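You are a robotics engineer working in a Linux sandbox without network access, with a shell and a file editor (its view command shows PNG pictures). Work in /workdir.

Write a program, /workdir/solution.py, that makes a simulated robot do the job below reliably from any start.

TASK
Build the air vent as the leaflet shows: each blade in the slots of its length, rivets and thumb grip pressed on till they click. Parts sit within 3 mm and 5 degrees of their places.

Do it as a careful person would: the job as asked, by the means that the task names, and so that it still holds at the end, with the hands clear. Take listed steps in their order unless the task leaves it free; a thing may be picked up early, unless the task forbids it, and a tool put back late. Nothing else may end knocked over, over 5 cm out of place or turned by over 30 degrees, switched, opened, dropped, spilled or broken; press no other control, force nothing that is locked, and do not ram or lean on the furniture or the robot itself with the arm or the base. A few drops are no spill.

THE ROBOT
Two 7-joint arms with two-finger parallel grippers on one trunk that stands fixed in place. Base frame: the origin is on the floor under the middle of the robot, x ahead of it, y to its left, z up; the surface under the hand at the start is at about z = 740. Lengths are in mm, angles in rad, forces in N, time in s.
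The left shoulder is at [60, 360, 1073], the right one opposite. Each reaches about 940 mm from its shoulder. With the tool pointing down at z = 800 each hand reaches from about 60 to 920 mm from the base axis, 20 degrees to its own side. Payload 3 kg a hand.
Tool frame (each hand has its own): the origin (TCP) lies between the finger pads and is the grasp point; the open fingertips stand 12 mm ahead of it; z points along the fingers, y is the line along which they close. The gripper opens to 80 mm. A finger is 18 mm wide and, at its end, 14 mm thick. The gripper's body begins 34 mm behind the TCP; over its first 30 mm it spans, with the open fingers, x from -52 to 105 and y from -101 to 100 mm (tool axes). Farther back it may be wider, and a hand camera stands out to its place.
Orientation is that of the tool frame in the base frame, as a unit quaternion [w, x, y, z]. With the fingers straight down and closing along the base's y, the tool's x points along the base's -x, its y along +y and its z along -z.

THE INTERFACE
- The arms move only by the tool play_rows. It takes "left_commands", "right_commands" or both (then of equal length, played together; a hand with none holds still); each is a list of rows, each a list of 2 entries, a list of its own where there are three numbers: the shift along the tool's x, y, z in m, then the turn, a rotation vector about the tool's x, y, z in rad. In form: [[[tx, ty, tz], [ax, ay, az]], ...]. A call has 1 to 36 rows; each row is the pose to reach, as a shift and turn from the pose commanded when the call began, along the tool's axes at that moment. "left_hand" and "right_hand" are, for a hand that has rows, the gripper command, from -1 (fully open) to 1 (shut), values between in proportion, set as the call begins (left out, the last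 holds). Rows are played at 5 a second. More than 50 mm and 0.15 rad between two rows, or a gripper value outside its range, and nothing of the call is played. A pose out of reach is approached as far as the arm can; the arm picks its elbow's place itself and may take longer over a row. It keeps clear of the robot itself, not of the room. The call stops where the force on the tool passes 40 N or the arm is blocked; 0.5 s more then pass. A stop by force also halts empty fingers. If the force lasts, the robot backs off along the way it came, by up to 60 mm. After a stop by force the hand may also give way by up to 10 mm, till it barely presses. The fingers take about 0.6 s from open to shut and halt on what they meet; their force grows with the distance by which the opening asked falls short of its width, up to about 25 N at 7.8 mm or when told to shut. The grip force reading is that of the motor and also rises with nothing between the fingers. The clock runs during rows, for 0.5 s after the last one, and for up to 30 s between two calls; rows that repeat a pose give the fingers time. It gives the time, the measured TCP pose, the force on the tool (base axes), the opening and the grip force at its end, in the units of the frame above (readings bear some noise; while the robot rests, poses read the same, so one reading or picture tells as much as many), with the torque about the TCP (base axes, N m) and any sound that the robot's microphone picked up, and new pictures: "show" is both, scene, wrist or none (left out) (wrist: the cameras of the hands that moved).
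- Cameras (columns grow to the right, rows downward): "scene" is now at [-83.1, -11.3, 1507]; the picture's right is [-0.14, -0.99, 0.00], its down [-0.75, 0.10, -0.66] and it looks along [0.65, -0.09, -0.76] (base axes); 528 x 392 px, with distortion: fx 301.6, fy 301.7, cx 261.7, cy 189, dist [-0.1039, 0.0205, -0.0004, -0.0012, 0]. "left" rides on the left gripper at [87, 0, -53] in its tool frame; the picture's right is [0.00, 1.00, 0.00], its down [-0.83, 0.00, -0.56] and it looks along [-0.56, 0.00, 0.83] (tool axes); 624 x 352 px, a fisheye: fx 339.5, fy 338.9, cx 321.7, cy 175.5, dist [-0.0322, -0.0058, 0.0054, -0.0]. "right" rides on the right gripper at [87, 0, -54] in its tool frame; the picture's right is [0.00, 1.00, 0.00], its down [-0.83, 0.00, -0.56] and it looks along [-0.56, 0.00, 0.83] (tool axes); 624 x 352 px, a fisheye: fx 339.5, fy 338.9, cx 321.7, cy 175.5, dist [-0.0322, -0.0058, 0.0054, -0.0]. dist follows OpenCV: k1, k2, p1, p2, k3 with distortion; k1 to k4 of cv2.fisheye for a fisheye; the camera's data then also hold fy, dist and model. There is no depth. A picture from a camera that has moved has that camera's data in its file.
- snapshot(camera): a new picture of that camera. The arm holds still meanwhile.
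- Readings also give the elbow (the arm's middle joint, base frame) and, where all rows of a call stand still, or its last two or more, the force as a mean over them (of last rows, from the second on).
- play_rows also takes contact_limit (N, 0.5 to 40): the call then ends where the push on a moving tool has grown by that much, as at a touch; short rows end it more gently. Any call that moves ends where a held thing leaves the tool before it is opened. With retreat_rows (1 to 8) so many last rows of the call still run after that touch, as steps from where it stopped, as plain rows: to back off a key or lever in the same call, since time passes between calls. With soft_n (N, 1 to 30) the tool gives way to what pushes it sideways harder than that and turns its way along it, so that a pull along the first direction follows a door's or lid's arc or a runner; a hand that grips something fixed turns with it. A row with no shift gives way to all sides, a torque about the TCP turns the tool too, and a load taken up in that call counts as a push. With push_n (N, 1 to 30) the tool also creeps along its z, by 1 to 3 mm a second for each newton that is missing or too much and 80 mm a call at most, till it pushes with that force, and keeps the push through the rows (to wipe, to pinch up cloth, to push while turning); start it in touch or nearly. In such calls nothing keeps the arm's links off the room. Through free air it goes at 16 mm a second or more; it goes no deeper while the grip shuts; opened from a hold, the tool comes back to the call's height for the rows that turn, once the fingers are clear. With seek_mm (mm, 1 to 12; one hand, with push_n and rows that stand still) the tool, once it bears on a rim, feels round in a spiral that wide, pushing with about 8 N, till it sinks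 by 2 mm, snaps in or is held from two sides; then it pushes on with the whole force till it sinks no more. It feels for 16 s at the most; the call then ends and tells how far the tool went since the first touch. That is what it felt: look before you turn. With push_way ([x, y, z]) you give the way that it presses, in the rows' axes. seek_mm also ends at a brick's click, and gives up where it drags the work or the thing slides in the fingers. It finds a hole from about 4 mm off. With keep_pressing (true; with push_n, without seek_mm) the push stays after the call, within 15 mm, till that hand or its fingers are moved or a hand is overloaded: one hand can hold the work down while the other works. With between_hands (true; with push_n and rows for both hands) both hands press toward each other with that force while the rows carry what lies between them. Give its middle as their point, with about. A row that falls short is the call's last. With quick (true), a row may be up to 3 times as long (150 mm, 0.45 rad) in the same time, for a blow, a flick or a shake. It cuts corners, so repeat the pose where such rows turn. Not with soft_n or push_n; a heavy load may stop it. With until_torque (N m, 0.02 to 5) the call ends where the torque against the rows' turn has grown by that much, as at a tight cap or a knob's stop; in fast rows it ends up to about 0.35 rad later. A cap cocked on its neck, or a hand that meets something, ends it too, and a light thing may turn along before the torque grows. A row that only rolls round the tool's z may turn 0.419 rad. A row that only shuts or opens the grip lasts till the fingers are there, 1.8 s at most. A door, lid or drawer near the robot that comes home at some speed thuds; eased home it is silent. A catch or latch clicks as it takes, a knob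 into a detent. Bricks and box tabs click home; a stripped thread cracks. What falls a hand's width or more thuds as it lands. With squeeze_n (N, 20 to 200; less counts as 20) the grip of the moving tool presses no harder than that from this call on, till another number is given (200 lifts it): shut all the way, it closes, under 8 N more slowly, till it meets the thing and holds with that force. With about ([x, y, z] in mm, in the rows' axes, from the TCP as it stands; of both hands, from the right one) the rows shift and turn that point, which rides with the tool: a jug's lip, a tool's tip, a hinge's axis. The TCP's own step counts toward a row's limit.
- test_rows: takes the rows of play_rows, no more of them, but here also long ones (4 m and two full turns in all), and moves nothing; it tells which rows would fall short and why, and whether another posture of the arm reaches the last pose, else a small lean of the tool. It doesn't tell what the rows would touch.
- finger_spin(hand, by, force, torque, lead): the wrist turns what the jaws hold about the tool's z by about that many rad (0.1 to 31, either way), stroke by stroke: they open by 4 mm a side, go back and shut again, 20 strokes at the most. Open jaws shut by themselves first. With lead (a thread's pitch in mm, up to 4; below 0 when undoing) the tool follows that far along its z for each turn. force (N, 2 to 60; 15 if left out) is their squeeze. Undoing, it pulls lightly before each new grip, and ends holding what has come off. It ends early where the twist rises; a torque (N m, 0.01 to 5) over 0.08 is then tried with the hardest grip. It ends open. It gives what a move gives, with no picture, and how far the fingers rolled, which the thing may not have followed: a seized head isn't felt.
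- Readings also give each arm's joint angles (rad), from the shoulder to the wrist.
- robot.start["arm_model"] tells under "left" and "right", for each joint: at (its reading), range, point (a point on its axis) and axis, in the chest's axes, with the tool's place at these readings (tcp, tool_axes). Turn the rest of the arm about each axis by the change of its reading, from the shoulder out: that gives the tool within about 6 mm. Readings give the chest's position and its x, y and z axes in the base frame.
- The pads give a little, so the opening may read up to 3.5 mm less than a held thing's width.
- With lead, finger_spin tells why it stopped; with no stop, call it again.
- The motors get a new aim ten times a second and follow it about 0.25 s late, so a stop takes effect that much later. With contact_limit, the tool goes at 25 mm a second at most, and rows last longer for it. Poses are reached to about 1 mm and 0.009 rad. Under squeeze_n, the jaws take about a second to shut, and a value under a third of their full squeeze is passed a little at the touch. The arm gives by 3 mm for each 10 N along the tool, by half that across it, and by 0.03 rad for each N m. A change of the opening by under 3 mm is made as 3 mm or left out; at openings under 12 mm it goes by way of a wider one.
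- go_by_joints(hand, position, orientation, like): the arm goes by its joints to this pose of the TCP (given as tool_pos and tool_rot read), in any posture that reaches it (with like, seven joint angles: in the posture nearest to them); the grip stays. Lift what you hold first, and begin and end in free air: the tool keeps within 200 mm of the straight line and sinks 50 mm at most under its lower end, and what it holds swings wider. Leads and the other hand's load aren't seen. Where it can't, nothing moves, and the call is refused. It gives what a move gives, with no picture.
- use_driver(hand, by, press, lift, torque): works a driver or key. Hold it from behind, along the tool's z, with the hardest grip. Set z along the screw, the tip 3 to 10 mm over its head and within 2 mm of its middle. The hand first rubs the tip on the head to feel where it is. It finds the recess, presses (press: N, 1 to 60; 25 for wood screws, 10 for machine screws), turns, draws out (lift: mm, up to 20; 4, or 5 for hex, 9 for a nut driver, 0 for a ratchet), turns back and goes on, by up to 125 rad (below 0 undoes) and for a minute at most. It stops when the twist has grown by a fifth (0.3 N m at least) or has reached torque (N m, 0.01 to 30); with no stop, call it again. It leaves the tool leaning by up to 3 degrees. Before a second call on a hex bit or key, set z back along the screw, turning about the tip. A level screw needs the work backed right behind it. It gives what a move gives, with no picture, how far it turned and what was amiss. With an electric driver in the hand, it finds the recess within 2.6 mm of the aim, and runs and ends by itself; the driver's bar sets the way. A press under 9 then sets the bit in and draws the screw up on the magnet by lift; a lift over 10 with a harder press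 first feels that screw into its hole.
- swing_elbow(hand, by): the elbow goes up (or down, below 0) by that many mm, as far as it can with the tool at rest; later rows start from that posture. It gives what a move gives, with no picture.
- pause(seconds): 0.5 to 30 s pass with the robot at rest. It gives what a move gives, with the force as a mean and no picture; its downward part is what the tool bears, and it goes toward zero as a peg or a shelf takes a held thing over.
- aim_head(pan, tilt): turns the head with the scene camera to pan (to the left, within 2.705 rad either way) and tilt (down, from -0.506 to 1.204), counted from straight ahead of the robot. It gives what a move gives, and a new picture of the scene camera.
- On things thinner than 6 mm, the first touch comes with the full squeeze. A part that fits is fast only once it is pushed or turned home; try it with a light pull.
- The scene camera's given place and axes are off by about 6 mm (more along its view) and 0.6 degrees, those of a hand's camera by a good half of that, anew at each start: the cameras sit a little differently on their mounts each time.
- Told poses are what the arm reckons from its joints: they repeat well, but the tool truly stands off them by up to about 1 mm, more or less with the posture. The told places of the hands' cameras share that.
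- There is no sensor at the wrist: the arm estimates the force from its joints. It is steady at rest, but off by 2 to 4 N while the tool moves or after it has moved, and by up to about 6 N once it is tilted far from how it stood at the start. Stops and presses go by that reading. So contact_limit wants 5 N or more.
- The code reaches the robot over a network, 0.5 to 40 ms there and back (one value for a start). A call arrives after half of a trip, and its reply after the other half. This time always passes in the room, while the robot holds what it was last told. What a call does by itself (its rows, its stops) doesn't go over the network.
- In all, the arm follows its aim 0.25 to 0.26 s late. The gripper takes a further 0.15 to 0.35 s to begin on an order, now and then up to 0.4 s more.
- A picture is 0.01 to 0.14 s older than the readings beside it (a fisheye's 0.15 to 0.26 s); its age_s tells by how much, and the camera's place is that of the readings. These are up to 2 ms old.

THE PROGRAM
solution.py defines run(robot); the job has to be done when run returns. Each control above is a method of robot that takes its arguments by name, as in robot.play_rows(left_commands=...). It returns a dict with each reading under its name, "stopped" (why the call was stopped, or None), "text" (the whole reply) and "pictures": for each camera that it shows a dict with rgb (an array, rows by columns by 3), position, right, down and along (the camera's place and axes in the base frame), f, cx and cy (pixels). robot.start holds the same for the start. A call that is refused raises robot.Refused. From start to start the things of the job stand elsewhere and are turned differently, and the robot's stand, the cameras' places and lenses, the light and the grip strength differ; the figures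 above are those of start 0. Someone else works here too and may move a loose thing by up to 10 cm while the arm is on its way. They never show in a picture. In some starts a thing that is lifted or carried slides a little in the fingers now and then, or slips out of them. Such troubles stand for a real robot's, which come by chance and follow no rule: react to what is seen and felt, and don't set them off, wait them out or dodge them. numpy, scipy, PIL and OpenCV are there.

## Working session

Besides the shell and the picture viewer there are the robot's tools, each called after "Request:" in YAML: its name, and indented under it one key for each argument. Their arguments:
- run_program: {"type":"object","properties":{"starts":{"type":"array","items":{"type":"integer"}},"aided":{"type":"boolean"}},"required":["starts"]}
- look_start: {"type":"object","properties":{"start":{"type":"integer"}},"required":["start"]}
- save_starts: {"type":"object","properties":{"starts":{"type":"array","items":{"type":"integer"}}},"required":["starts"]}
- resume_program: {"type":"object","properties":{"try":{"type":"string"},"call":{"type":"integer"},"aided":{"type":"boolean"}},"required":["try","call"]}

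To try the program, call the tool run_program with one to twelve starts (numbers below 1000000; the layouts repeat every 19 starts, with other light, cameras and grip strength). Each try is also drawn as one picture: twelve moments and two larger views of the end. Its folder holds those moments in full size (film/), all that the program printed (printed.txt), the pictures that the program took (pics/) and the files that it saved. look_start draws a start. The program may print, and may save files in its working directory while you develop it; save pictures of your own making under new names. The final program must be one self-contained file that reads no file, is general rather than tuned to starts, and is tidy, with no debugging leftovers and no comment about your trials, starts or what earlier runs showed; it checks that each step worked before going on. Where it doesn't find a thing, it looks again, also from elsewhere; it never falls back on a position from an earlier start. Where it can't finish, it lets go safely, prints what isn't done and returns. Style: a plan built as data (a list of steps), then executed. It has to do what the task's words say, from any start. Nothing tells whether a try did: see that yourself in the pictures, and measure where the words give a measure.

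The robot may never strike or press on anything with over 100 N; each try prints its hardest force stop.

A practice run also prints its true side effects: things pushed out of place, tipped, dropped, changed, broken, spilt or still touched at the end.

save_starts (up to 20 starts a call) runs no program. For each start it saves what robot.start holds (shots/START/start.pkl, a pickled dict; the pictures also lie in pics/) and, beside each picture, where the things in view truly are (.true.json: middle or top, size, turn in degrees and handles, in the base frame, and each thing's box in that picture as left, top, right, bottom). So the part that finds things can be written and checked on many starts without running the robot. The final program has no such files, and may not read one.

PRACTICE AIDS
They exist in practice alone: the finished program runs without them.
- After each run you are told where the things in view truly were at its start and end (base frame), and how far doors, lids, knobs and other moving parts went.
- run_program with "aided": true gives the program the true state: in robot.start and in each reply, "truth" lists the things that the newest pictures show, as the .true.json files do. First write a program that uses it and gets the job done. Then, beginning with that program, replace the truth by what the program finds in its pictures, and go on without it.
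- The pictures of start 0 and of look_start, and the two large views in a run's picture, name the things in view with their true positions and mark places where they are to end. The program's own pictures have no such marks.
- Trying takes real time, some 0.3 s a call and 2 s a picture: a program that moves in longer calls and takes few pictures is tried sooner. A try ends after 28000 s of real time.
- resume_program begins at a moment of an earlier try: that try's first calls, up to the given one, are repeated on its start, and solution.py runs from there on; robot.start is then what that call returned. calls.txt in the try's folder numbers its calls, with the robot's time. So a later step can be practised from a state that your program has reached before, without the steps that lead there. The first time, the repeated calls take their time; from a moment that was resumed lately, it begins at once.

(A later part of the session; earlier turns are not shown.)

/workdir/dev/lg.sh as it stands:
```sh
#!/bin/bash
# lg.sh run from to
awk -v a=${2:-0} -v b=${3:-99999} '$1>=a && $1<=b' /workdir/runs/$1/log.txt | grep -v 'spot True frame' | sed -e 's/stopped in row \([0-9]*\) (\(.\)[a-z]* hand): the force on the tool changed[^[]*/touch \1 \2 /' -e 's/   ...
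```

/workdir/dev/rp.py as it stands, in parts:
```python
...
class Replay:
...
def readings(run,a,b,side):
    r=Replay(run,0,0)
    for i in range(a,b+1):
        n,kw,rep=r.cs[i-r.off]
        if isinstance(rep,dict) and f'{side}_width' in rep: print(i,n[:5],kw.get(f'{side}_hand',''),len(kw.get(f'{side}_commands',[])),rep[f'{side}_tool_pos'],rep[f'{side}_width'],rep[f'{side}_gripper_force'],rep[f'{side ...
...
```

```bash
cd /workdir && dev/lg.sh 018_start4 0 600 250 | head -70
```

```text
478 BEGIN ('012_start4', 478, 478) [[430.3,360.1,1220.0],[668.3,-78.7,798.9],[-0.246,-0.604,0.182,2.255,0.103,1.484,-0.103],[0.295,0.75,0.15,1.709,-0.157,0.695,0.841]]
478 hand_over right cost 0.0 w5.4 (360.0,0.0,805.0 -90.0) tilt 0.79 left cost 0.0 w13 (0.0,0.0,9.6 180.0) tilt 0.00
483 gauge_load (360.6,16.6,811.6 -89.8) slip [ -0.5 0. -0. 0. -10.9 -0.1] 0.89/50 0.90/50 0.89/50
487 gauge_load (360.0,16.8,810.9 -89.8) slip [ -0.2 0. 0.2 0. -23.8 -0.1] 0.88/102 0.89/101 0.89/102
494 insert left cost 0.1 w13 (599.8,-10.5,778.6 93.5) tilt 0.00 rivet at the wide end of the first keeper rail
502 gauge_seat right (633.4,57.2,758.2 -116.4) slip [-1. 0.1 0.4 -0.5 15.9 -0. ] 0.52/78 0.77/119 0.83/117
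508 gauge_seat right (633.6,57.5,758.4 -116.4) slip [-1.1 0.1 0.6 -0.9 28.5 0. ] 0.75/119 0.76/118 0.76/116
513 gauge_seat right (633.7,57.2,758.4 -116.5) slip [-0.7 0.1 0.3 -0.4 22.7 -0. ] 0.38/97 0.79/115 0.78/113
515 >> play_rows touch 35 l [[1.0, -0.2, -0.4], [-1.5, 1.0, -2.4]]
516 push (16,) {'rows': 8} [599.8 -9.6 780. ] [600.4 -10.1 779.2] [-4.4 3.9 15.5] None
517 >> play_rows heard: snap [[-7.1, 5.6, 24.4], [-1.5, 1.0, -2.5]]
517 push (24,) {'rows': 8} [600.4 -10.1 779.2] [600.4 -10.4 778.2] [-7.1 5.6 24.4] None
517 lower [-1.1 0.5 -0.3 -1.7 -2.9 0.7] click True force [-7.1 5.6 24.4] width 10.8
525 misfit 0.81 [ 0.3 0.2 0.7 -1.6 -0.1 0. ] 0.84/89 0.92/74 0.92/74
525 locate rivet@(516.0,-204.0,746.5 -165.0)
532 spot True rivet@(516.5,-203.7,746.5 -161.3) 0.88/187 0.87/187 0.47/184
532 pick right cost 10.0 w13 (516.5,-203.7,755.0 -71.3) tilt 0.20 rivet@(516.5,-203.7,746.5 -161.3)
535 spot True rivet@(516.1,-203.3,746.5 -160.9) 0.98/97
540 put_down right cost 4.6 w13 (360.0,-200.0,756.5 180.0) tilt 0.20
543 >> play_rows touch 19 r [[1.0, -0.3, -0.5], [-1.2, -1.2, 0.3]]
547 locate rivet@(359.8,-200.2,746.3 85.2)
553 spot True rivet@(359.1,-201.4,746.3 85.4) 0.90/188 0.87/189 0.48/184
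553 pick left cost 4.3 w5.4 (343.8,-201.4,753.9 -179.8) tilt 0.00 rivet@(359.1,-201.4,746.3 85.4)
558 spot True rivet@(359.9,-201.4,746.3 85.0) 0.87/95
563 hand_over left cost 0.0 w5.4 (360.0,0.0,805.0 90.0) tilt 0.79 right cost 0.0 w13 (0.0,0.0,9.6 180.0) tilt 0.00
568 gauge_load (360.0,-15.6,810.8 89.8) slip [ 0.5 -0. -0.1 -0. 6.3 0.1] 0.88/46 0.88/46 0.88/46
572 gauge_load (360.0,-15.6,810.9 89.8) slip [ 0.4 -0. -0.1 -0. -39.2 0.2] 0.86/94 0.81/102 0.81/102
579 insert right cost 0.1 w13 (666.7,124.3,778.6 -131.2) tilt 0.00 rivet at the narrow end of the first keeper rail
590 gauge_seat left (634.5,55.8,758.1 -116.4) slip [-0.3 -0.1 -0.1 0.5 11. -0. ] 0.77/105 0.77/105 0.77/105
596 gauge_seat left (634.0,56.2,758.3 -116.2) slip [-0.1 -0.1 -0.2 0.4 3.2 0. ] 0.76/51 0.72/99 0.74/97
598 >> play_rows touch 36 r [[-1.1, 0.5, -1.9], [-0.8, -1.3, 0.5]]
599 push (16,) {'rows': 8} [667. 124.1 778.2] [668. 124.6 777.5] [-5.5 -6.2 15.5] None
600 >> play_rows heard: snap [[-1.1, 0.5, -1.9], [-9.9, -7.8, 23.8]]
600 push (24,) {'rows': 8} [668. 124.6 777.5] [668.2 125. 776.2] [-9.9 -7.8 23.8] None
600 lower [-1.5 -0. 0.8 -0.5 -6.5 -0.2] click True force [-9.9 -7.8 23.8] width 11.7
```

```bash
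cd /workdir && dev/lg.sh 018_start4 601 625 250; cat > dev/c15.py <<'E'
from rp import *
readings('018_start4',515,524,'left'); readings('018_start4',598,612,'right')
r=Replay('018_start4',0,0)
for n in (517,600,601,602,603):
    name,kw,rep=r.cs[n-r.off]; rows=[v for k,v in kw.items() if 'commands' in k][0]; print(n,len(rows),np.array(rows[-1][0])*1e3,rep['text'].split('head pan, tilt')[-1][18:])
E
python3 dev/c15.py
```

```text
603 TROUBLE in insert the right hand was stopped: out of reach
603 recover
605 pick left cost 0.1 w13 (668.3,125.1,776.4 138.8) tilt 0.01 rivet@(668.4,125.1,766.8 48.8)
610 spot True rivet@(668.4,123.9,766.8 38.3) 1.00/26
615 insert left cost 0.1 w13 (666.8,124.1,778.6 138.8) tilt 0.00 rivet at the narrow end of the first keeper rail
622 spot False frame@(569.3,105.6,754.0 142.5) 0.13/458
622 TROUBLE in gauge_seat the frame is not where it was
622 recover
624 locate frame@(569.3,105.6,754.0 142.5)
515 play_  36 [599.8, -9.6, 780.0] 11.0 43.4 [1.0, -0.2, -0.4] 782.2
516 play_  8 [600.4, -10.1, 779.2] 11.0 43.9 [-4.4, 3.9, 15.5] 784.3
517 play_  8 [600.4, -10.4, 778.2] 10.8 43.7 [-7.1, 5.6, 24.4] 786.4
518 play_ 0.475 1 [600.0, -10.3, 778.2] 20.9 0.1 [1.3, 0.4, -1.7] 788.1
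519 play_  1 [600.9, -10.9, 775.1] 20.7 0.1 [-6.9, 3.4, 17.0] 788.9
520 play_  9 [599.8, -9.6, 810.8] 20.9 0.0 [0.7, -0.4, -1.1] 791.2
521 play_ -1.0 1 [599.9, -9.6, 810.9] 80.0 0.1 [0.7, -0.3, -1.3] 792.7
522 pause  0 [599.9, -9.6, 810.9] 80.0 0.1 [0.8, -0.4, -1.3] 794.0
524 pause  0 [599.9, -9.6, 810.9] 80.0 0.0 [0.7, -0.4, -1.3] 795.3
598 play_  36 [667.0, 124.1, 778.2] 11.7 44.6 [-0.8, -1.3, 0.5] 960.8
599 play_  8 [668.0, 124.6, 777.5] 11.7 44.1 [-5.5, -6.2, 15.5] 962.9
600 play_  8 [668.2, 125.0, 776.2] 11.7 44.1 [-9.9, -7.8, 23.8] 965.0
601 play_ 0.475 1 [669.0, 125.3, 776.4] 20.7 0.1 [-0.7, -1.2, -1.2] 966.9
602 play_  1 [668.0, 123.6, 765.9] 20.7 0.3 [-1.8, -2.0, 6.0] 967.6
603 play_  10 [667.3, 123.8, 807.0] 20.7 0.1 [-1.8, -0.2, -1.3] 970.1
604 pause  0 [667.2, 123.8, 807.1] 20.7 0.0 [-1.7, -0.3, -1.2] 971.2
605 pause  0 [667.3, 123.8, 807.1] 20.7 0.0 [-2.0, -0.2, -1.3] 972.2
606 go_by  0 [662.9, -159.7, 1110.9] 20.7 0.1 [-1.0, -1.2, -1.6] 974.6
607 go_by  0 [429.6, -359.7, 1219.9] 20.7 0.1 [-0.3, -0.8, -1.5] 976.7
608 go_by  0 [430.1, -359.7, 1220.1] 20.7 0.1 [-0.4, -1.7, -1.7] 979.5
609 pause  0 [430.1, -359.5, 1220.1] 20.7 0.1 [-0.5, -1.2, -1.6] 980.8
611 play_  0 [430.0, -359.5, 1220.1] 20.7 0.0 [-0.4, -1.5, -1.6] 982.4
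612 play_  0 [430.0, -359.6, 1220.1] 20.7 0.0 [-0.6, -1.3, -1.6] 985.1
517 8 [0. 0. 0.] eard: snap
600 8 [0. 0. 0.] eard: snap
601 1 [0. 0. 0.] 
602 1 [-0.  -0.  -0.3] 
603 10 [ -0.36  -0.07 -45.  ] 
```

```bash
cd /workdir && wc -l dev/src/* && cat dev/src/50_hand* && cat dev/src/60_bench*
```

```text
  173 dev/src/10_geometry.py
  118 dev/src/20_arm.py
  108 dev/src/30_shapes.py
  193 dev/src/35_kinds.py
  304 dev/src/40_sight.py
  122 dev/src/50_hand.py
  126 dev/src/60_bench.py
  337 dev/src/65_eyes.py
  144 dev/src/70_ways.py
  315 dev/src/80_work.py
   40 dev/src/90_plan.py
 1980 total
# ---------------------------------------------------------------- the hands

STILL = [[0.0, 0.0, 0.0], [0.0, 0.0, 0.0]]
WIDE_OPEN = 80.0


class Hand:
    """One arm with its gripper and camera. aim is the pose last asked for; load and grasp tell what it holds."""

    def __init__(self, robot, side):
        start = robot.start
        self.robot, self.side = robot, side
        self.arm = Arm(start['arm_model'][side], pose(start['chest position'], np.array(start['chest axes']).T))
        self.load = self.grasp = None
        self.clicked = False
        self.note(start)
        self.aim = self.pose
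        self.told_mount = inverse(self.pose) @ self.told_camera(start['pictures'][side])
        self.mount = Guess(self.told_mount, (3, 3, 3, 0.005, 0.005, 0.005))

    @staticmethod
    def told_camera(picture):
        return pose(picture['position'], squared_up(np.array([picture[way] for way in ('right', 'down', 'along')]).T))

    def note(self, reply):
        w, x, y, z = reply[f'{self.side}_tool_rot']
        self.pose = pose(reply[f'{self.side}_tool_pos'], Rotation.from_quat([x, y, z, w]).as_matrix())
        self.joints = np.array(reply[f'{self.side}_joint angles'])
        self.opening = reply[f'{self.side}_width']
        self.force = np.array(reply[f'{self.side}_ft_force'])
        self.stopped = reply['stopped']
        self.clicked |= any(sound in (reply.get('heard') or '') for sound in ('snap', 'click'))

    def grips(self, width):
        """Whether the shut fingers stand as they do on a thing of that width."""
        return max(1.0, width - 4) < self.opening < width + 1.5

    def blocks(self):
        """The hand with what it holds, in the tool's frame."""
        blocks = hand_blocks(self.opening)
        return Blocks.join([blocks, self.load.kind.blocks.at(self.load.local)]) if self.load else blocks

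    def links(self):
        links = self.arm.links(self.joints[None])
        return Blocks(links.poses[0], links.halves, links.radii)

    def body(self):
        """The whole arm as it stands."""
        return Blocks.join([self.blocks().at(self.pose), self.links()])

    def play(self, poses, **options):
        """Goes through the poses; tells whether it got to the end."""
        for first in range(0, len(poses), 36):
            batch = poses[first:first + 36]
            steps = [step_between(self.aim, goal) for goal in batch]
            rows = [[(step[:3] / 1000).tolist(), step[3:].tolist()] for step in steps]
            self.note(self.robot.play_rows(**{f'{self.side}_commands': rows}, **options))
            distance, angle = apart(self.pose, batch[-1])
            if self.stopped or distance > 14 or angle > 0.1:
                on_line = "row's line" in (self.stopped or '')
                self.aim = nearest_on(self.aim, batch[-1], self.pose) if on_line else self.pose
                return False
            self.aim = batch[-1]
        return True

    def move(self, goal, speed=40):
        if not self.play(between(self.aim, goal, speed / 5, 0.06)):
            raise Trouble(f'the {self.side} hand was stopped: {self.stopped or "out of reach"}')

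    def feel(self, goal, speed=4.0, limit=6):
        """Creeps toward the goal; tells whether it met something on the way."""
        return not self.play(between(self.aim, goal, speed / 5, speed / 500), contact_limit=limit)

    def creep(self, goal, speed=10.0):
        """Goes to the goal gently, where nothing should be in the way."""
        if self.feel(goal, speed):
            raise Trouble(f'the {self.side} hand met something unforeseen')

    def push(self, force, rows=1, **options):
        """Pushes straight down with that force, and eases off again."""
        self.note(self.robot.play_rows(**{f'{self.side}_commands': [STILL] * rows}, push_n=force,
                                       push_way=(-self.pose[2, :3]).tolist(), **options))
        self.aim = self.pose

    def fingers(self, opening):
        command = float(np.clip(1 - 2 * opening / WIDE_OPEN, -1, 1))
        self.note(self.robot.play_rows(**{f'{self.side}_commands': [STILL], f'{self.side}_hand': command}))
        if self.stopped:
            self.aim = self.pose

    def wait(self, seconds):
        self.note(self.robot.pause(seconds=seconds))

    def swing(self, goal, joints):
        """Goes to the goal by a straight way of the joints, in pieces that the arm takes."""
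        tools = self.arm.chain(np.linspace(self.joints, joints, int(np.abs(joints - self.joints).max() / 0.06) + 2))[0]
        places = tools[:, :3, 3]
        if (self.load and np.abs(joints - self.joints).max() > 2.2 or bulge(places) > 150
                or places[:, 2].min() < places[[0, -1], 2].min() - 35):
            halfway = (self.joints + joints) / 2
            self.swing(self.arm.chain(halfway[None])[0][0], halfway)
            return self.swing(goal, joints)
        x, y, z, w = Rotation.from_matrix(goal[:3, :3]).as_quat().tolist()
        try:
            self.note(self.robot.go_by_joints(hand=self.side, position=goal[:3, 3].tolist(), orientation=[w, x, y, z],
                                              like=joints.tolist()))
            self.aim = self.pose if self.stopped else goal
            arrived = not self.stopped
        except self.robot.Refused:
            stops = [self.aim, *tools[1:-1], goal]
            arrived = self.play([step for a, b in itertools.pairwise(stops) for step in between(a, b, 25, 0.12)])
        if not arrived:
            raise Trouble(f'the {self.side} hand was stopped: {self.stopped or "out of reach"}')

    def look(self, others):
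        """A view from where the hand stands, once it is at rest; others are the blocks of the other arm."""
        self.wait(0.8)
        picture = self.robot.snapshot(camera=self.side)['pictures'][self.side]
        tool = self.told_camera(picture) @ inverse(self.told_mount)
        return View(picture, tool, self.mount, Blocks.join([finger_blocks(self.opening).grown(0.7).at(tool), *others]))


# ---------------------------------------------------------------- the bench

TRAVEL_GAP = 14.0
HOVER = 45.0


def walls(back, left):
    return Blocks.of(((-200, -1500, TABLE - 60), (1500, 1500, TABLE)), ((back, -1500, TABLE), (back + 99, 1500, 1900)),
                     ((150, left, TABLE), (1500, left + 99, 1900)))


class Bench:
    """What is known of the table and the things on it, and the arms' ways among them."""

    def __init__(self, robot):
        self.hands = [Hand(robot, side) for side in ('left', 'right')]
        self.room = walls(1500, 1500)
        self.ends = (np.array([160, -1100]), np.array([1300, 900]))
        self.clutter = []
        self.things = []

    def other(self, hand):
        return self.hands[1 - self.hands.index(hand)]

    @property
    def free_hands(self):
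        return [hand for hand in self.hands if not hand.load]

    def all(self, kind):
        return [thing for thing in self.things if thing.kind is kind]

    @property
    def frame(self):
        return self.all(FRAME)[0]

    def family(self, thing):
        """The thing and what rides on it."""
        return [thing, *(child for child in self.things if child.base is thing)]

    def lying(self, leave=()):
        """The blocks of everything on the table."""
        return [*self.clutter, *(thing.blocks.grown(4 if thing.kind is LEAFLET else 0) for thing in self.things
                                 if thing not in leave and thing.base not in self.hands)]

    def obstacles(self, leave=()):
        return Blocks.join([self.room, *self.lying(leave)])

    def gaps(self, hand, joints, tools, more=()):
        """How clear the arm is of the things, the other arm and more blocks in these postures."""
        moving = Blocks.join([hand.blocks().at(tools), hand.arm.links(joints)])
        return moving.gap(Blocks.join([self.obstacles(), self.other(hand).body().grown(3), *more]))

    def way_is_clear(self, hand, start, end):
        """Whether the straight way of the joints is clear; near its ends it may be as close to things as they are."""
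        shares = np.linspace(0, 1, int(np.abs(end - start).max() / 0.03) + 3)
        joints = start + shares[:, None] * (end - start)
        tools = hand.arm.chain(joints)[0]
        if bulge(tools[:, :3, 3]) > 200:
            return False
        gaps = self.gaps(hand, joints, tools)
        needed = np.minimum(gaps[0] - 1 + 40 * shares, gaps[-1] - 1 + 40 * (1 - shares))
        return bool(gaps[-1] > 2 and np.all(gaps >= np.minimum(TRAVEL_GAP, needed)))

    def route(self, hand, goal, joints):
        """Stops (pose, joints) on a clear way to the goal."""
        if self.way_is_clear(hand, hand.joints, joints):
            return [(goal, joints)]
        if self.gaps(hand, joints[None], goal[None])[0] < 2:
            return None
        inward = [np.r_[unit(hand.arm.shoulder[:2] - end[:2, 3]), 0] for end in (hand.pose, goal)]
        stops = np.array([*(lifted(pose(way * back) @ end, up) for end, way in zip((hand.pose, goal), inward)
                            for up, back in ((35, 0), (20, 90), (100, 60), (200, 130))),
                          *(tool_pose((x, y * hand.arm.shoulder[1], z), 0)
                            for x, y, z in ((450, 0.5, 880), (480, 0.7, 1020), (520, 0.2, 980))), self.parking(hand)])
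        postures, room = hand.arm.solve(stops)
        onward, reached = hand.arm.follow(stops[:4], np.tile(hand.joints, (4, 1)))
        nodes = [(hand.pose, hand.joints), *zip(stops[room > 0], postures[room > 0]),
                 *zip(stops[:4][reached], onward[reached]), (goal, joints)]
        queue, visited = [(0.0, (0,))], set()
        while queue:
            length, path = heapq.heappop(queue)
            last = path[-1]
            if last in visited or len(path) > 1 and not self.way_is_clear(hand, nodes[path[-2]][1], nodes[last][1]):
                continue
            if last == len(nodes) - 1:
                return [nodes[k] for k in path[1:]]
            visited.add(last)
            for k, (_, posture) in enumerate(nodes):
                heapq.heappush(queue, (length + 0.2 + np.linalg.norm((posture - nodes[last][1])[:6]), (*path, k)))
        return None

    def travel(self, hand, goal, joints=None, patient=True):
        """Takes the hand to the goal; if patient, the other arm first gets out of the way where it has to."""
        if joints is None:
            (joints,), (room,) = hand.arm.solve([goal])
            if room < 0:
                raise Trouble(f'a pose is out of reach of the {hand.side} arm')
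        stops = self.route(hand, goal, joints)
        if stops is None and patient and not self.other(hand).load:
            self.park(self.other(hand), patient=False)
            stops = self.route(hand, goal, joints)
        if stops is None:
            raise Trouble(f'the {hand.side} arm has no clear way')
        for stop in stops:
            hand.swing(*stop)

    @staticmethod
    def parking(hand):
        return tool_pose((430, hand.arm.shoulder[1], 1220), 0)

    def parked(self, hand):
        return apart(hand.pose, self.parking(hand))[0] < 10

    def park(self, hand, patient=True):
        if not hand.load and not self.parked(hand):
            self.travel(hand, self.parking(hand), patient=patient)

    def approach(self, hand, tool, joints):
        """Takes the hand over the tool pose, with the other arm clear of the way down."""
        above = lifted(tool, HOVER)
        arm = Blocks.join([hand.blocks().at(above), hand.arm.links(joints[None])])
        if min(arm.at(shift(z=-down)).gap(self.other(hand).body()).min() for down in (0, HOVER)) < 25:
            self.park(self.other(hand))
        self.travel(hand, above, joints)
```

```bash
cd /workdir && cat dev/src/80_work* && cat dev/src/90_plan*
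```

```text
# ---------------------------------------------------------------- building

TRIES = 5
TOLERANCE = 2.0


@dataclass(eq=False)
class Fitting:
    """Where a part goes: seat is its pose on the part of the fitting on, or else in the frame.

    It begins to enter lead above its seat, and may be let go drop above it.
    """
    name: str
    kind: Kind
    seat: np.ndarray
    lead: float
    drop: float = 1.0
    clicks: bool = False
    on: object = None

    @property
    def place(self):
        """The seat in the frame."""
        return self.on.place @ self.seat if self.on else self.seat


class Builder:
    """Takes the parts to their seats, one action at a time, by what is seen and felt."""

    def __init__(self, robot):
        self.bench = Bench(robot)
        self.eyes = Eyes(self.bench)
        self.built = {}

    # -- steps of the plan

    def survey(self):
        self.eyes.survey()

    def sort_blades(self):
        self.eyes.sort_blades()

    def make_room(self, fittings):
        """Slides the frame a little if a hand could not get at every seat where it lies."""
        frame = self.bench.frame
        if not frame.sure:
            self.eyes.locate(frame)
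        start = frame.pose
        tight = [fitting for fitting in fittings if not any(self.finals(fitting, margin=7).values())]
        if not tight:
            return
        others = Blocks.join(self.bench.lying(self.bench.family(frame)))
        moves = [move for move in itertools.product(spots(42, 14), spots(28, 14), spots(0.4, 0.2))
                 if np.hypot(*move[:2]) < 46]
        for x, y, yaw in sorted(moves, key=lambda move: np.hypot(*move[:2]) + 80 * abs(move[2])):
            frame.local = goal = shift(x, y) @ start @ turn(Z, yaw)
            if (frame.blocks.gap(others) > 6 and all(any(self.finals(one, margin=10).values()) for one in tight)
                    and all(any(self.finals(one, margin=7).values()) for one in fittings)):
                frame.local = start
                return self.slide(frame, goal)
        frame.local = start

    def build_in(self, fitting):
        """Works on till the part is in its seat."""
        for _ in range(14):
            if fitting in self.built:
                return
            self.advance(fitting)
        if fitting not in self.built:
            raise Trouble(f'the {fitting.name} gets no nearer to its seat')

    def finish(self):
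        """Lays down what a hand still holds, and takes the hands clear."""
        self.recover()
        for hand in self.bench.hands:
            self.bench.park(hand)

    # -- choosing the next action

    def finals(self, fitting, part=None, margin=5.0):
        """For each hand, the holds by which it could set such a part into the seat."""
        part = part or Thing(fitting.kind, np.eye(4))
        place = lifted(self.bench.frame.pose @ fitting.place, fitting.drop)
        return {hand: holds(self.bench, hand, part, place, fitting.kind.grasps, LETTING_GO, margin)
                for hand in self.bench.hands}

    def seating(self, hand, fitting):
        """The holds by which the hand can set its load into the seat as it has it now."""
        place = lifted(self.bench.frame.pose @ fitting.place, fitting.drop)
        return holds(self.bench, hand, hand.load, place, [present_grasp(hand)], LETTING_GO, 3.0)

    def part_for(self, fitting):
        bench = self.bench
        parts = [thing for thing in bench.all(fitting.kind) if thing not in self.built.values()]
        if not parts:
            parts = [Thing(fitting.kind, shift(*bench.frame.pose[:2, 3]) @ fitting.kind.rests[0])]
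            bench.things += parts
        return min(parts, key=lambda part: (part.base not in bench.hands, not part.sure,
                                            np.linalg.norm(part.pose[:3, 3] - bench.frame.pose[:3, 3])))

    def advance(self, fitting):
        """Does the one thing that brings the part nearer to its seat from where it is now."""
        bench, part = self.bench, self.part_for(fitting)
        if not bench.frame.sure:
            self.eyes.locate(bench.frame)
        if part.base in bench.hands:
            hand, finals = part.base, self.finals(fitting, part)
            if hold := cheapest(self.seating(hand, fitting)):
                self.insert(hold, fitting)
            elif meeting := meeting_place(bench, hand, handovers(part.kind, present_grasp(hand), finals[bench.other(hand)])):
                self.hand_over(*meeting)
            elif hold := resting_place(bench, hand, finals):
                self.put_down(hold)
            else:
                raise Trouble(f'there is no way to bring the {part.kind.name} to its seat')
        elif part.base and not part.base.sure:
            self.eyes.locate(part.base)
        elif not part.sure:
            self.eyes.locate(part)
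        elif hold := best_pick(bench, part, self.finals(fitting, part)):
            self.pick(hold, part)
        else:
            part.sure = False
            raise Trouble(f'there is no way to pick up the {part.kind.name}')

    def recover(self):
        """After a trouble: notes what has left the fingers, and lifts the hands off the things."""
        for hand in self.bench.hands:
            hand.wait(0.5)
            if hand.load and not hand.grips(hand.grasp.width):
                lost = hand.load
                lost.put(shift(*lost.pose[:2, 3]) @ lost.kind.rests[0], None)
                lost.sure, hand.load = False, None
                print(f'The {lost.kind.name} has left the fingers.')
        for hand in self.bench.hands:
            if hand.blocks().at(hand.pose).gap(self.bench.obstacles()) < TRAVEL_GAP:
                hand.feel(lifted(hand.aim, 35), 15, 12)

    # -- the actions

    def take(self, hold, thing):
        """Comes down over a lying thing and shuts the fingers on it; tells whether it lay as planned."""
        hand, grasp = hold.hand, hold.grasp
        tool = inverse(thing.pose) @ hold.tool
        self.bench.approach(hand, hold.tool, hold.joints)
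        if hand.opening < WIDE_OPEN - 5:
            hand.fingers(WIDE_OPEN)
        if not self.eyes.spot(thing, [self.eyes.look(hand)], [thing.pose], 4):
            for doubtful in (thing, thing.base or thing):
                doubtful.sure = False
            raise Trouble(f'the {thing.kind.name} is not where it was')
        goal = thing.pose @ tool
        hand.fingers(grasp.width + grasp.spare)
        thing.sure = False
        hand.creep(lifted(goal, 17), 14)
        hand.creep(goal, 5)
        hand.fingers(0)
        if not hand.grips(grasp.width):
            hand.fingers(grasp.width + grasp.spare)
            raise Trouble(f'the fingers did not close on the {thing.kind.name}')
        thing.sure = True

    def pick(self, hold, part):
        hand = hold.hand
        self.take(hold, part)
        hand.load, hand.grasp, part.base, part.local = part, hold.grasp, hand, inverse(hold.grasp.tool)
        hand.move(lifted(hand.aim, HOVER), 25)
        self.check_load(hand)

    def slide(self, frame, goal):
        """Moves the frame over the table."""
        options = [hold for hand in self.bench.free_hands
                   for hold in holds(self.bench, hand, frame, frame.pose, frame.kind.grasps)
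                   if holds(self.bench, hand, frame, goal, [hold.grasp])]
        if not options:
            raise Trouble('there is no way to take hold of the frame')
        hold = cheapest(options)
        self.bench.park(self.bench.other(hold.hand))
        self.take(hold, frame)
        frame.sure = False
        hold.hand.feel(lifted(goal @ hold.grasp.tool, 0.5), 10, 10)
        frame.local = levelled(hold.hand.pose @ inverse(hold.grasp.tool), goal)
        hold.hand.fingers(hold.grasp.width + hold.grasp.spare)
        hold.hand.move(lifted(hold.hand.aim, HOVER), 25)
        self.eyes.locate(frame)

    @staticmethod
    def check_load(hand):
        if not hand.grips(hand.grasp.width):
            raise Trouble(f'the {hand.load.kind.name} is no longer held')

    def hand_over(self, giving, taking):
        bench, giver, taker, part = self.bench, giving.hand, taking.hand, giving.hand.load
        bench.travel(giver, giving.tool, giving.joints)
        self.check_load(giver)
        views = [self.eyes.look(taker)] if self.eyes.watcher(giver) else []
        place = self.eyes.gauge_load(giver, views) if views else part.pose
        if not meetings(part.kind, present_grasp(giver), taking.grasp):
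            return
        before = place @ taking.tool @ shift(z=-HOVER)
        bench.travel(taker, before, taker.arm.follow(before[None], taking.joints[None])[0][0])
        goal = self.eyes.gauge_load(giver, [*views, self.eyes.look(taker)]) @ taking.tool
        taker.fingers(taking.grasp.width + taking.grasp.spare)
        try:
            taker.creep(goal @ shift(z=-17), 14)
            taker.creep(goal, 5)
            taker.fingers(0)
            if not taker.grips(taking.grasp.width):
                raise Trouble(f'the {taker.side} hand did not close on the {part.kind.name}')
        except Trouble:
            taker.fingers(taking.grasp.width + taking.grasp.spare)
            taker.move(taker.aim @ shift(z=-HOVER), 20)
            raise
        giver.fingers(giver.grasp.width + giver.grasp.spare)
        taker.load, taker.grasp, part.base, part.local = part, taking.grasp, taker, inverse(taking.grasp.tool)
        giver.load = None
        giver.move(giver.aim @ shift(z=-HOVER), 20)
        taker.wait(0.5)
        self.check_load(taker)

    def put_down(self, hold):
        hand, part = hold.hand, hold.hand.load
        self.bench.approach(hand, hold.tool, hold.joints)
        if not hand.feel(lifted(hold.tool, 12), 10):
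            hand.feel(lifted(hold.tool, -3))
        self.check_load(hand)
        self.let_go(hand, None)
        part.sure = False

    def let_go(self, hand, base):
        """Opens the fingers as far as there is room, moves them off whatever is nearest, and lifts the hand."""
        part, width = hand.load, hand.grasp.width
        others = self.bench.obstacles([part])
        opening = next((width + spare for spare in (8, 6, 4)
                        if finger_blocks(width + spare).at(lifted(hand.pose, 0.5)).gap(others) > 1), width + LETTING_GO)
        part.put(part.pose, base)
        hand.load = None
        hand.fingers(opening)
        sideways = np.array([shift(y=y) for y in (0, -0.3, 0.3, -0.6, 0.6)])
        fingers = finger_blocks(max(hand.opening, width)).at(lifted(hand.pose @ sideways, 2))
        hand.move(lifted(hand.aim @ sideways[fingers.gap(self.bench.obstacles(), 1.5).argmax()], 0.3))
        hand.move(lifted(hand.aim, HOVER), 25)
        hand.fingers(WIDE_OPEN)

    def insert(self, hold, fitting):
        bench, hand, part = self.bench, hold.hand, hold.hand.load
        anchor = self.built[fitting.on] if fitting.on else bench.frame
        bench.approach(hand, hold.tool, hold.joints)
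        self.check_load(hand)
        watcher = self.eyes.watcher(hand)
        goal = None
        for _ in range(4):
            seat = self.eyes.gauge_seat(hand, watcher, anchor) @ fitting.seat
            tools = [seat @ twin @ inverse(part.local) for twin in part.kind.twins]
            before, goal = goal, min(tools, key=lambda tool: apart(tool, hand.pose)[1])
            if not any(apart(option.tool, goal)[1] < 0.1 for option in self.seating(hand, fitting)):
                raise Trouble(f'the {part.kind.name} has shifted too far in the fingers')
            if before is None:
                hand.creep(lifted(goal, hand.pose[2, 3] - goal[2, 3]))
            hand.creep(lifted(goal, fitting.lead + 5))
            if before is not None and np.dot(apart(before, goal), (1, 60)) < 1.5:
                break
        self.lower(hand, goal, fitting)
        self.let_go(hand, bench.frame)
        part.local = fitting.place
        misfit = self.eyes.misfit(part, fitting.place, (hand, watcher))
        if fitting.clicks and not hand.clicked or TOLERANCE < misfit < np.inf:
            self.tamp(hand, part, fitting, goal)
            part.local = fitting.place
            misfit = self.eyes.misfit(part, fitting.place, (hand, watcher))
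        if misfit > TOLERANCE:
            part.sure = bool(np.isfinite(misfit))
            part.put(part.pose, None)
            raise Trouble(f'the {fitting.name} is not in its seat')
        part.local, self.built[fitting] = fitting.place, part

    def lower(self, hand, goal, fitting):
        """Lowers the load into its seat, as far as the fingers let it, and presses it home if it has to click."""
        heights = np.arange(0, fitting.drop + 1, 0.25)
        fingers = finger_blocks(hand.grasp.width + LETTING_GO).at(np.array([lifted(goal, up) for up in heights]))
        lowest = heights[np.argmax(fingers.gap(self.bench.obstacles(), 1) > 0)]
        deepest, highest = lifted(goal, lowest - 2.5), lowest + (fitting.lead - 2 if fitting.clicks else 1.5)
        hand.clicked = False
        hand.feel(deepest, 3)
        if hand.pose[2, 3] - goal[2, 3] > highest:
            hand.push(8, seek_mm=2.5)
        self.check_load(hand)
        height = hand.pose[2, 3] - goal[2, 3]
        if height > highest:
            raise Trouble(f'the {fitting.name} met something {height:.0f} mm above its seat')
        if fitting.clicks:
            self.press(hand)

    @staticmethod
    def press(hand):
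        """Pushes down, harder each time, till it clicks."""
        for force in (16, 24, 30):
            if not hand.clicked:
                hand.push(force, rows=8)

    def tamp(self, hand, part, fitting, goal):
        """Presses a part down with the shut fingertips."""
        seat = self.bench.frame.pose @ fitting.place
        top = seat[:3, 3] + Z * fitting.kind.blocks.corners()[..., 2].max()
        tips = finger_blocks(0).at(pose(axes=goal[:3, :3])).corners()[..., 2].min()
        tool = pose(top - Z * tips, goal[:3, :3])
        hand.fingers(0)
        hand.creep(lifted(tool, fitting.lead + 6))
        hand.feel(lifted(hand.aim, -fitting.lead - 8.5), 3)
        if fitting.clicks:
            self.press(hand)
        hand.move(lifted(tool, HOVER), 25)
        hand.fingers(WIDE_OPEN)


# ---------------------------------------------------------------- the plan

def leaflet_order():
    """The fittings in the leaflet's order: blades from the longest down, rails, rivets, thumb grip."""
    blades = {row: Fitting(kind.name, kind, shift(0, row, -2), lead=12) for row, kind in BLADES.items()}
    rails = [Fitting(f'{name} keeper rail', RAIL, on_side_bar(side, 0, 4.5), lead=6, drop=4.75)
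             for name, side in (('first', -1), ('second', 1))]
    rivets = [Fitting(f'rivet at the {end} end of the {rail.name}', RIVET, shift(x, 0, 9.5), lead=14, clicks=True, on=rail)
              for rail in rails for end, x in (('wide', 75.5), ('narrow', -75.5))]
    grip = Fitting('thumb grip', GRIP, shift(z=11), lead=7, clicks=True, on=blades[0])
    return [*blades.values(), *rails, *rivets, grip]


FITTINGS = leaflet_order()
PLAN = [('look over the table', Builder.survey, ()),
        ('tell the blades apart', Builder.sort_blades, ()),
        ('give the frame room', Builder.make_room, (FITTINGS,)),
        *((f'put in the {fitting.name}', Builder.build_in, (fitting,)) for fitting in FITTINGS)]


def carry_out(builder, action, arguments):
    """Tries a step till it works; tells whether it did."""
    for _ in range(TRIES):
        try:
            action(builder, *arguments)
            return True
        except Trouble as trouble:
            print(f'Trouble: {trouble}.')
            builder.recover()
    return False


def run(robot):
    builder = Builder(robot)
    for done, (title, action, arguments) in enumerate(PLAN):
        if not carry_out(builder, action, arguments):
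            print('Not done:', '; '.join(step[0] for step in PLAN[done:]))
            break
        print(f'Done: {title}.')
    builder.finish()
```

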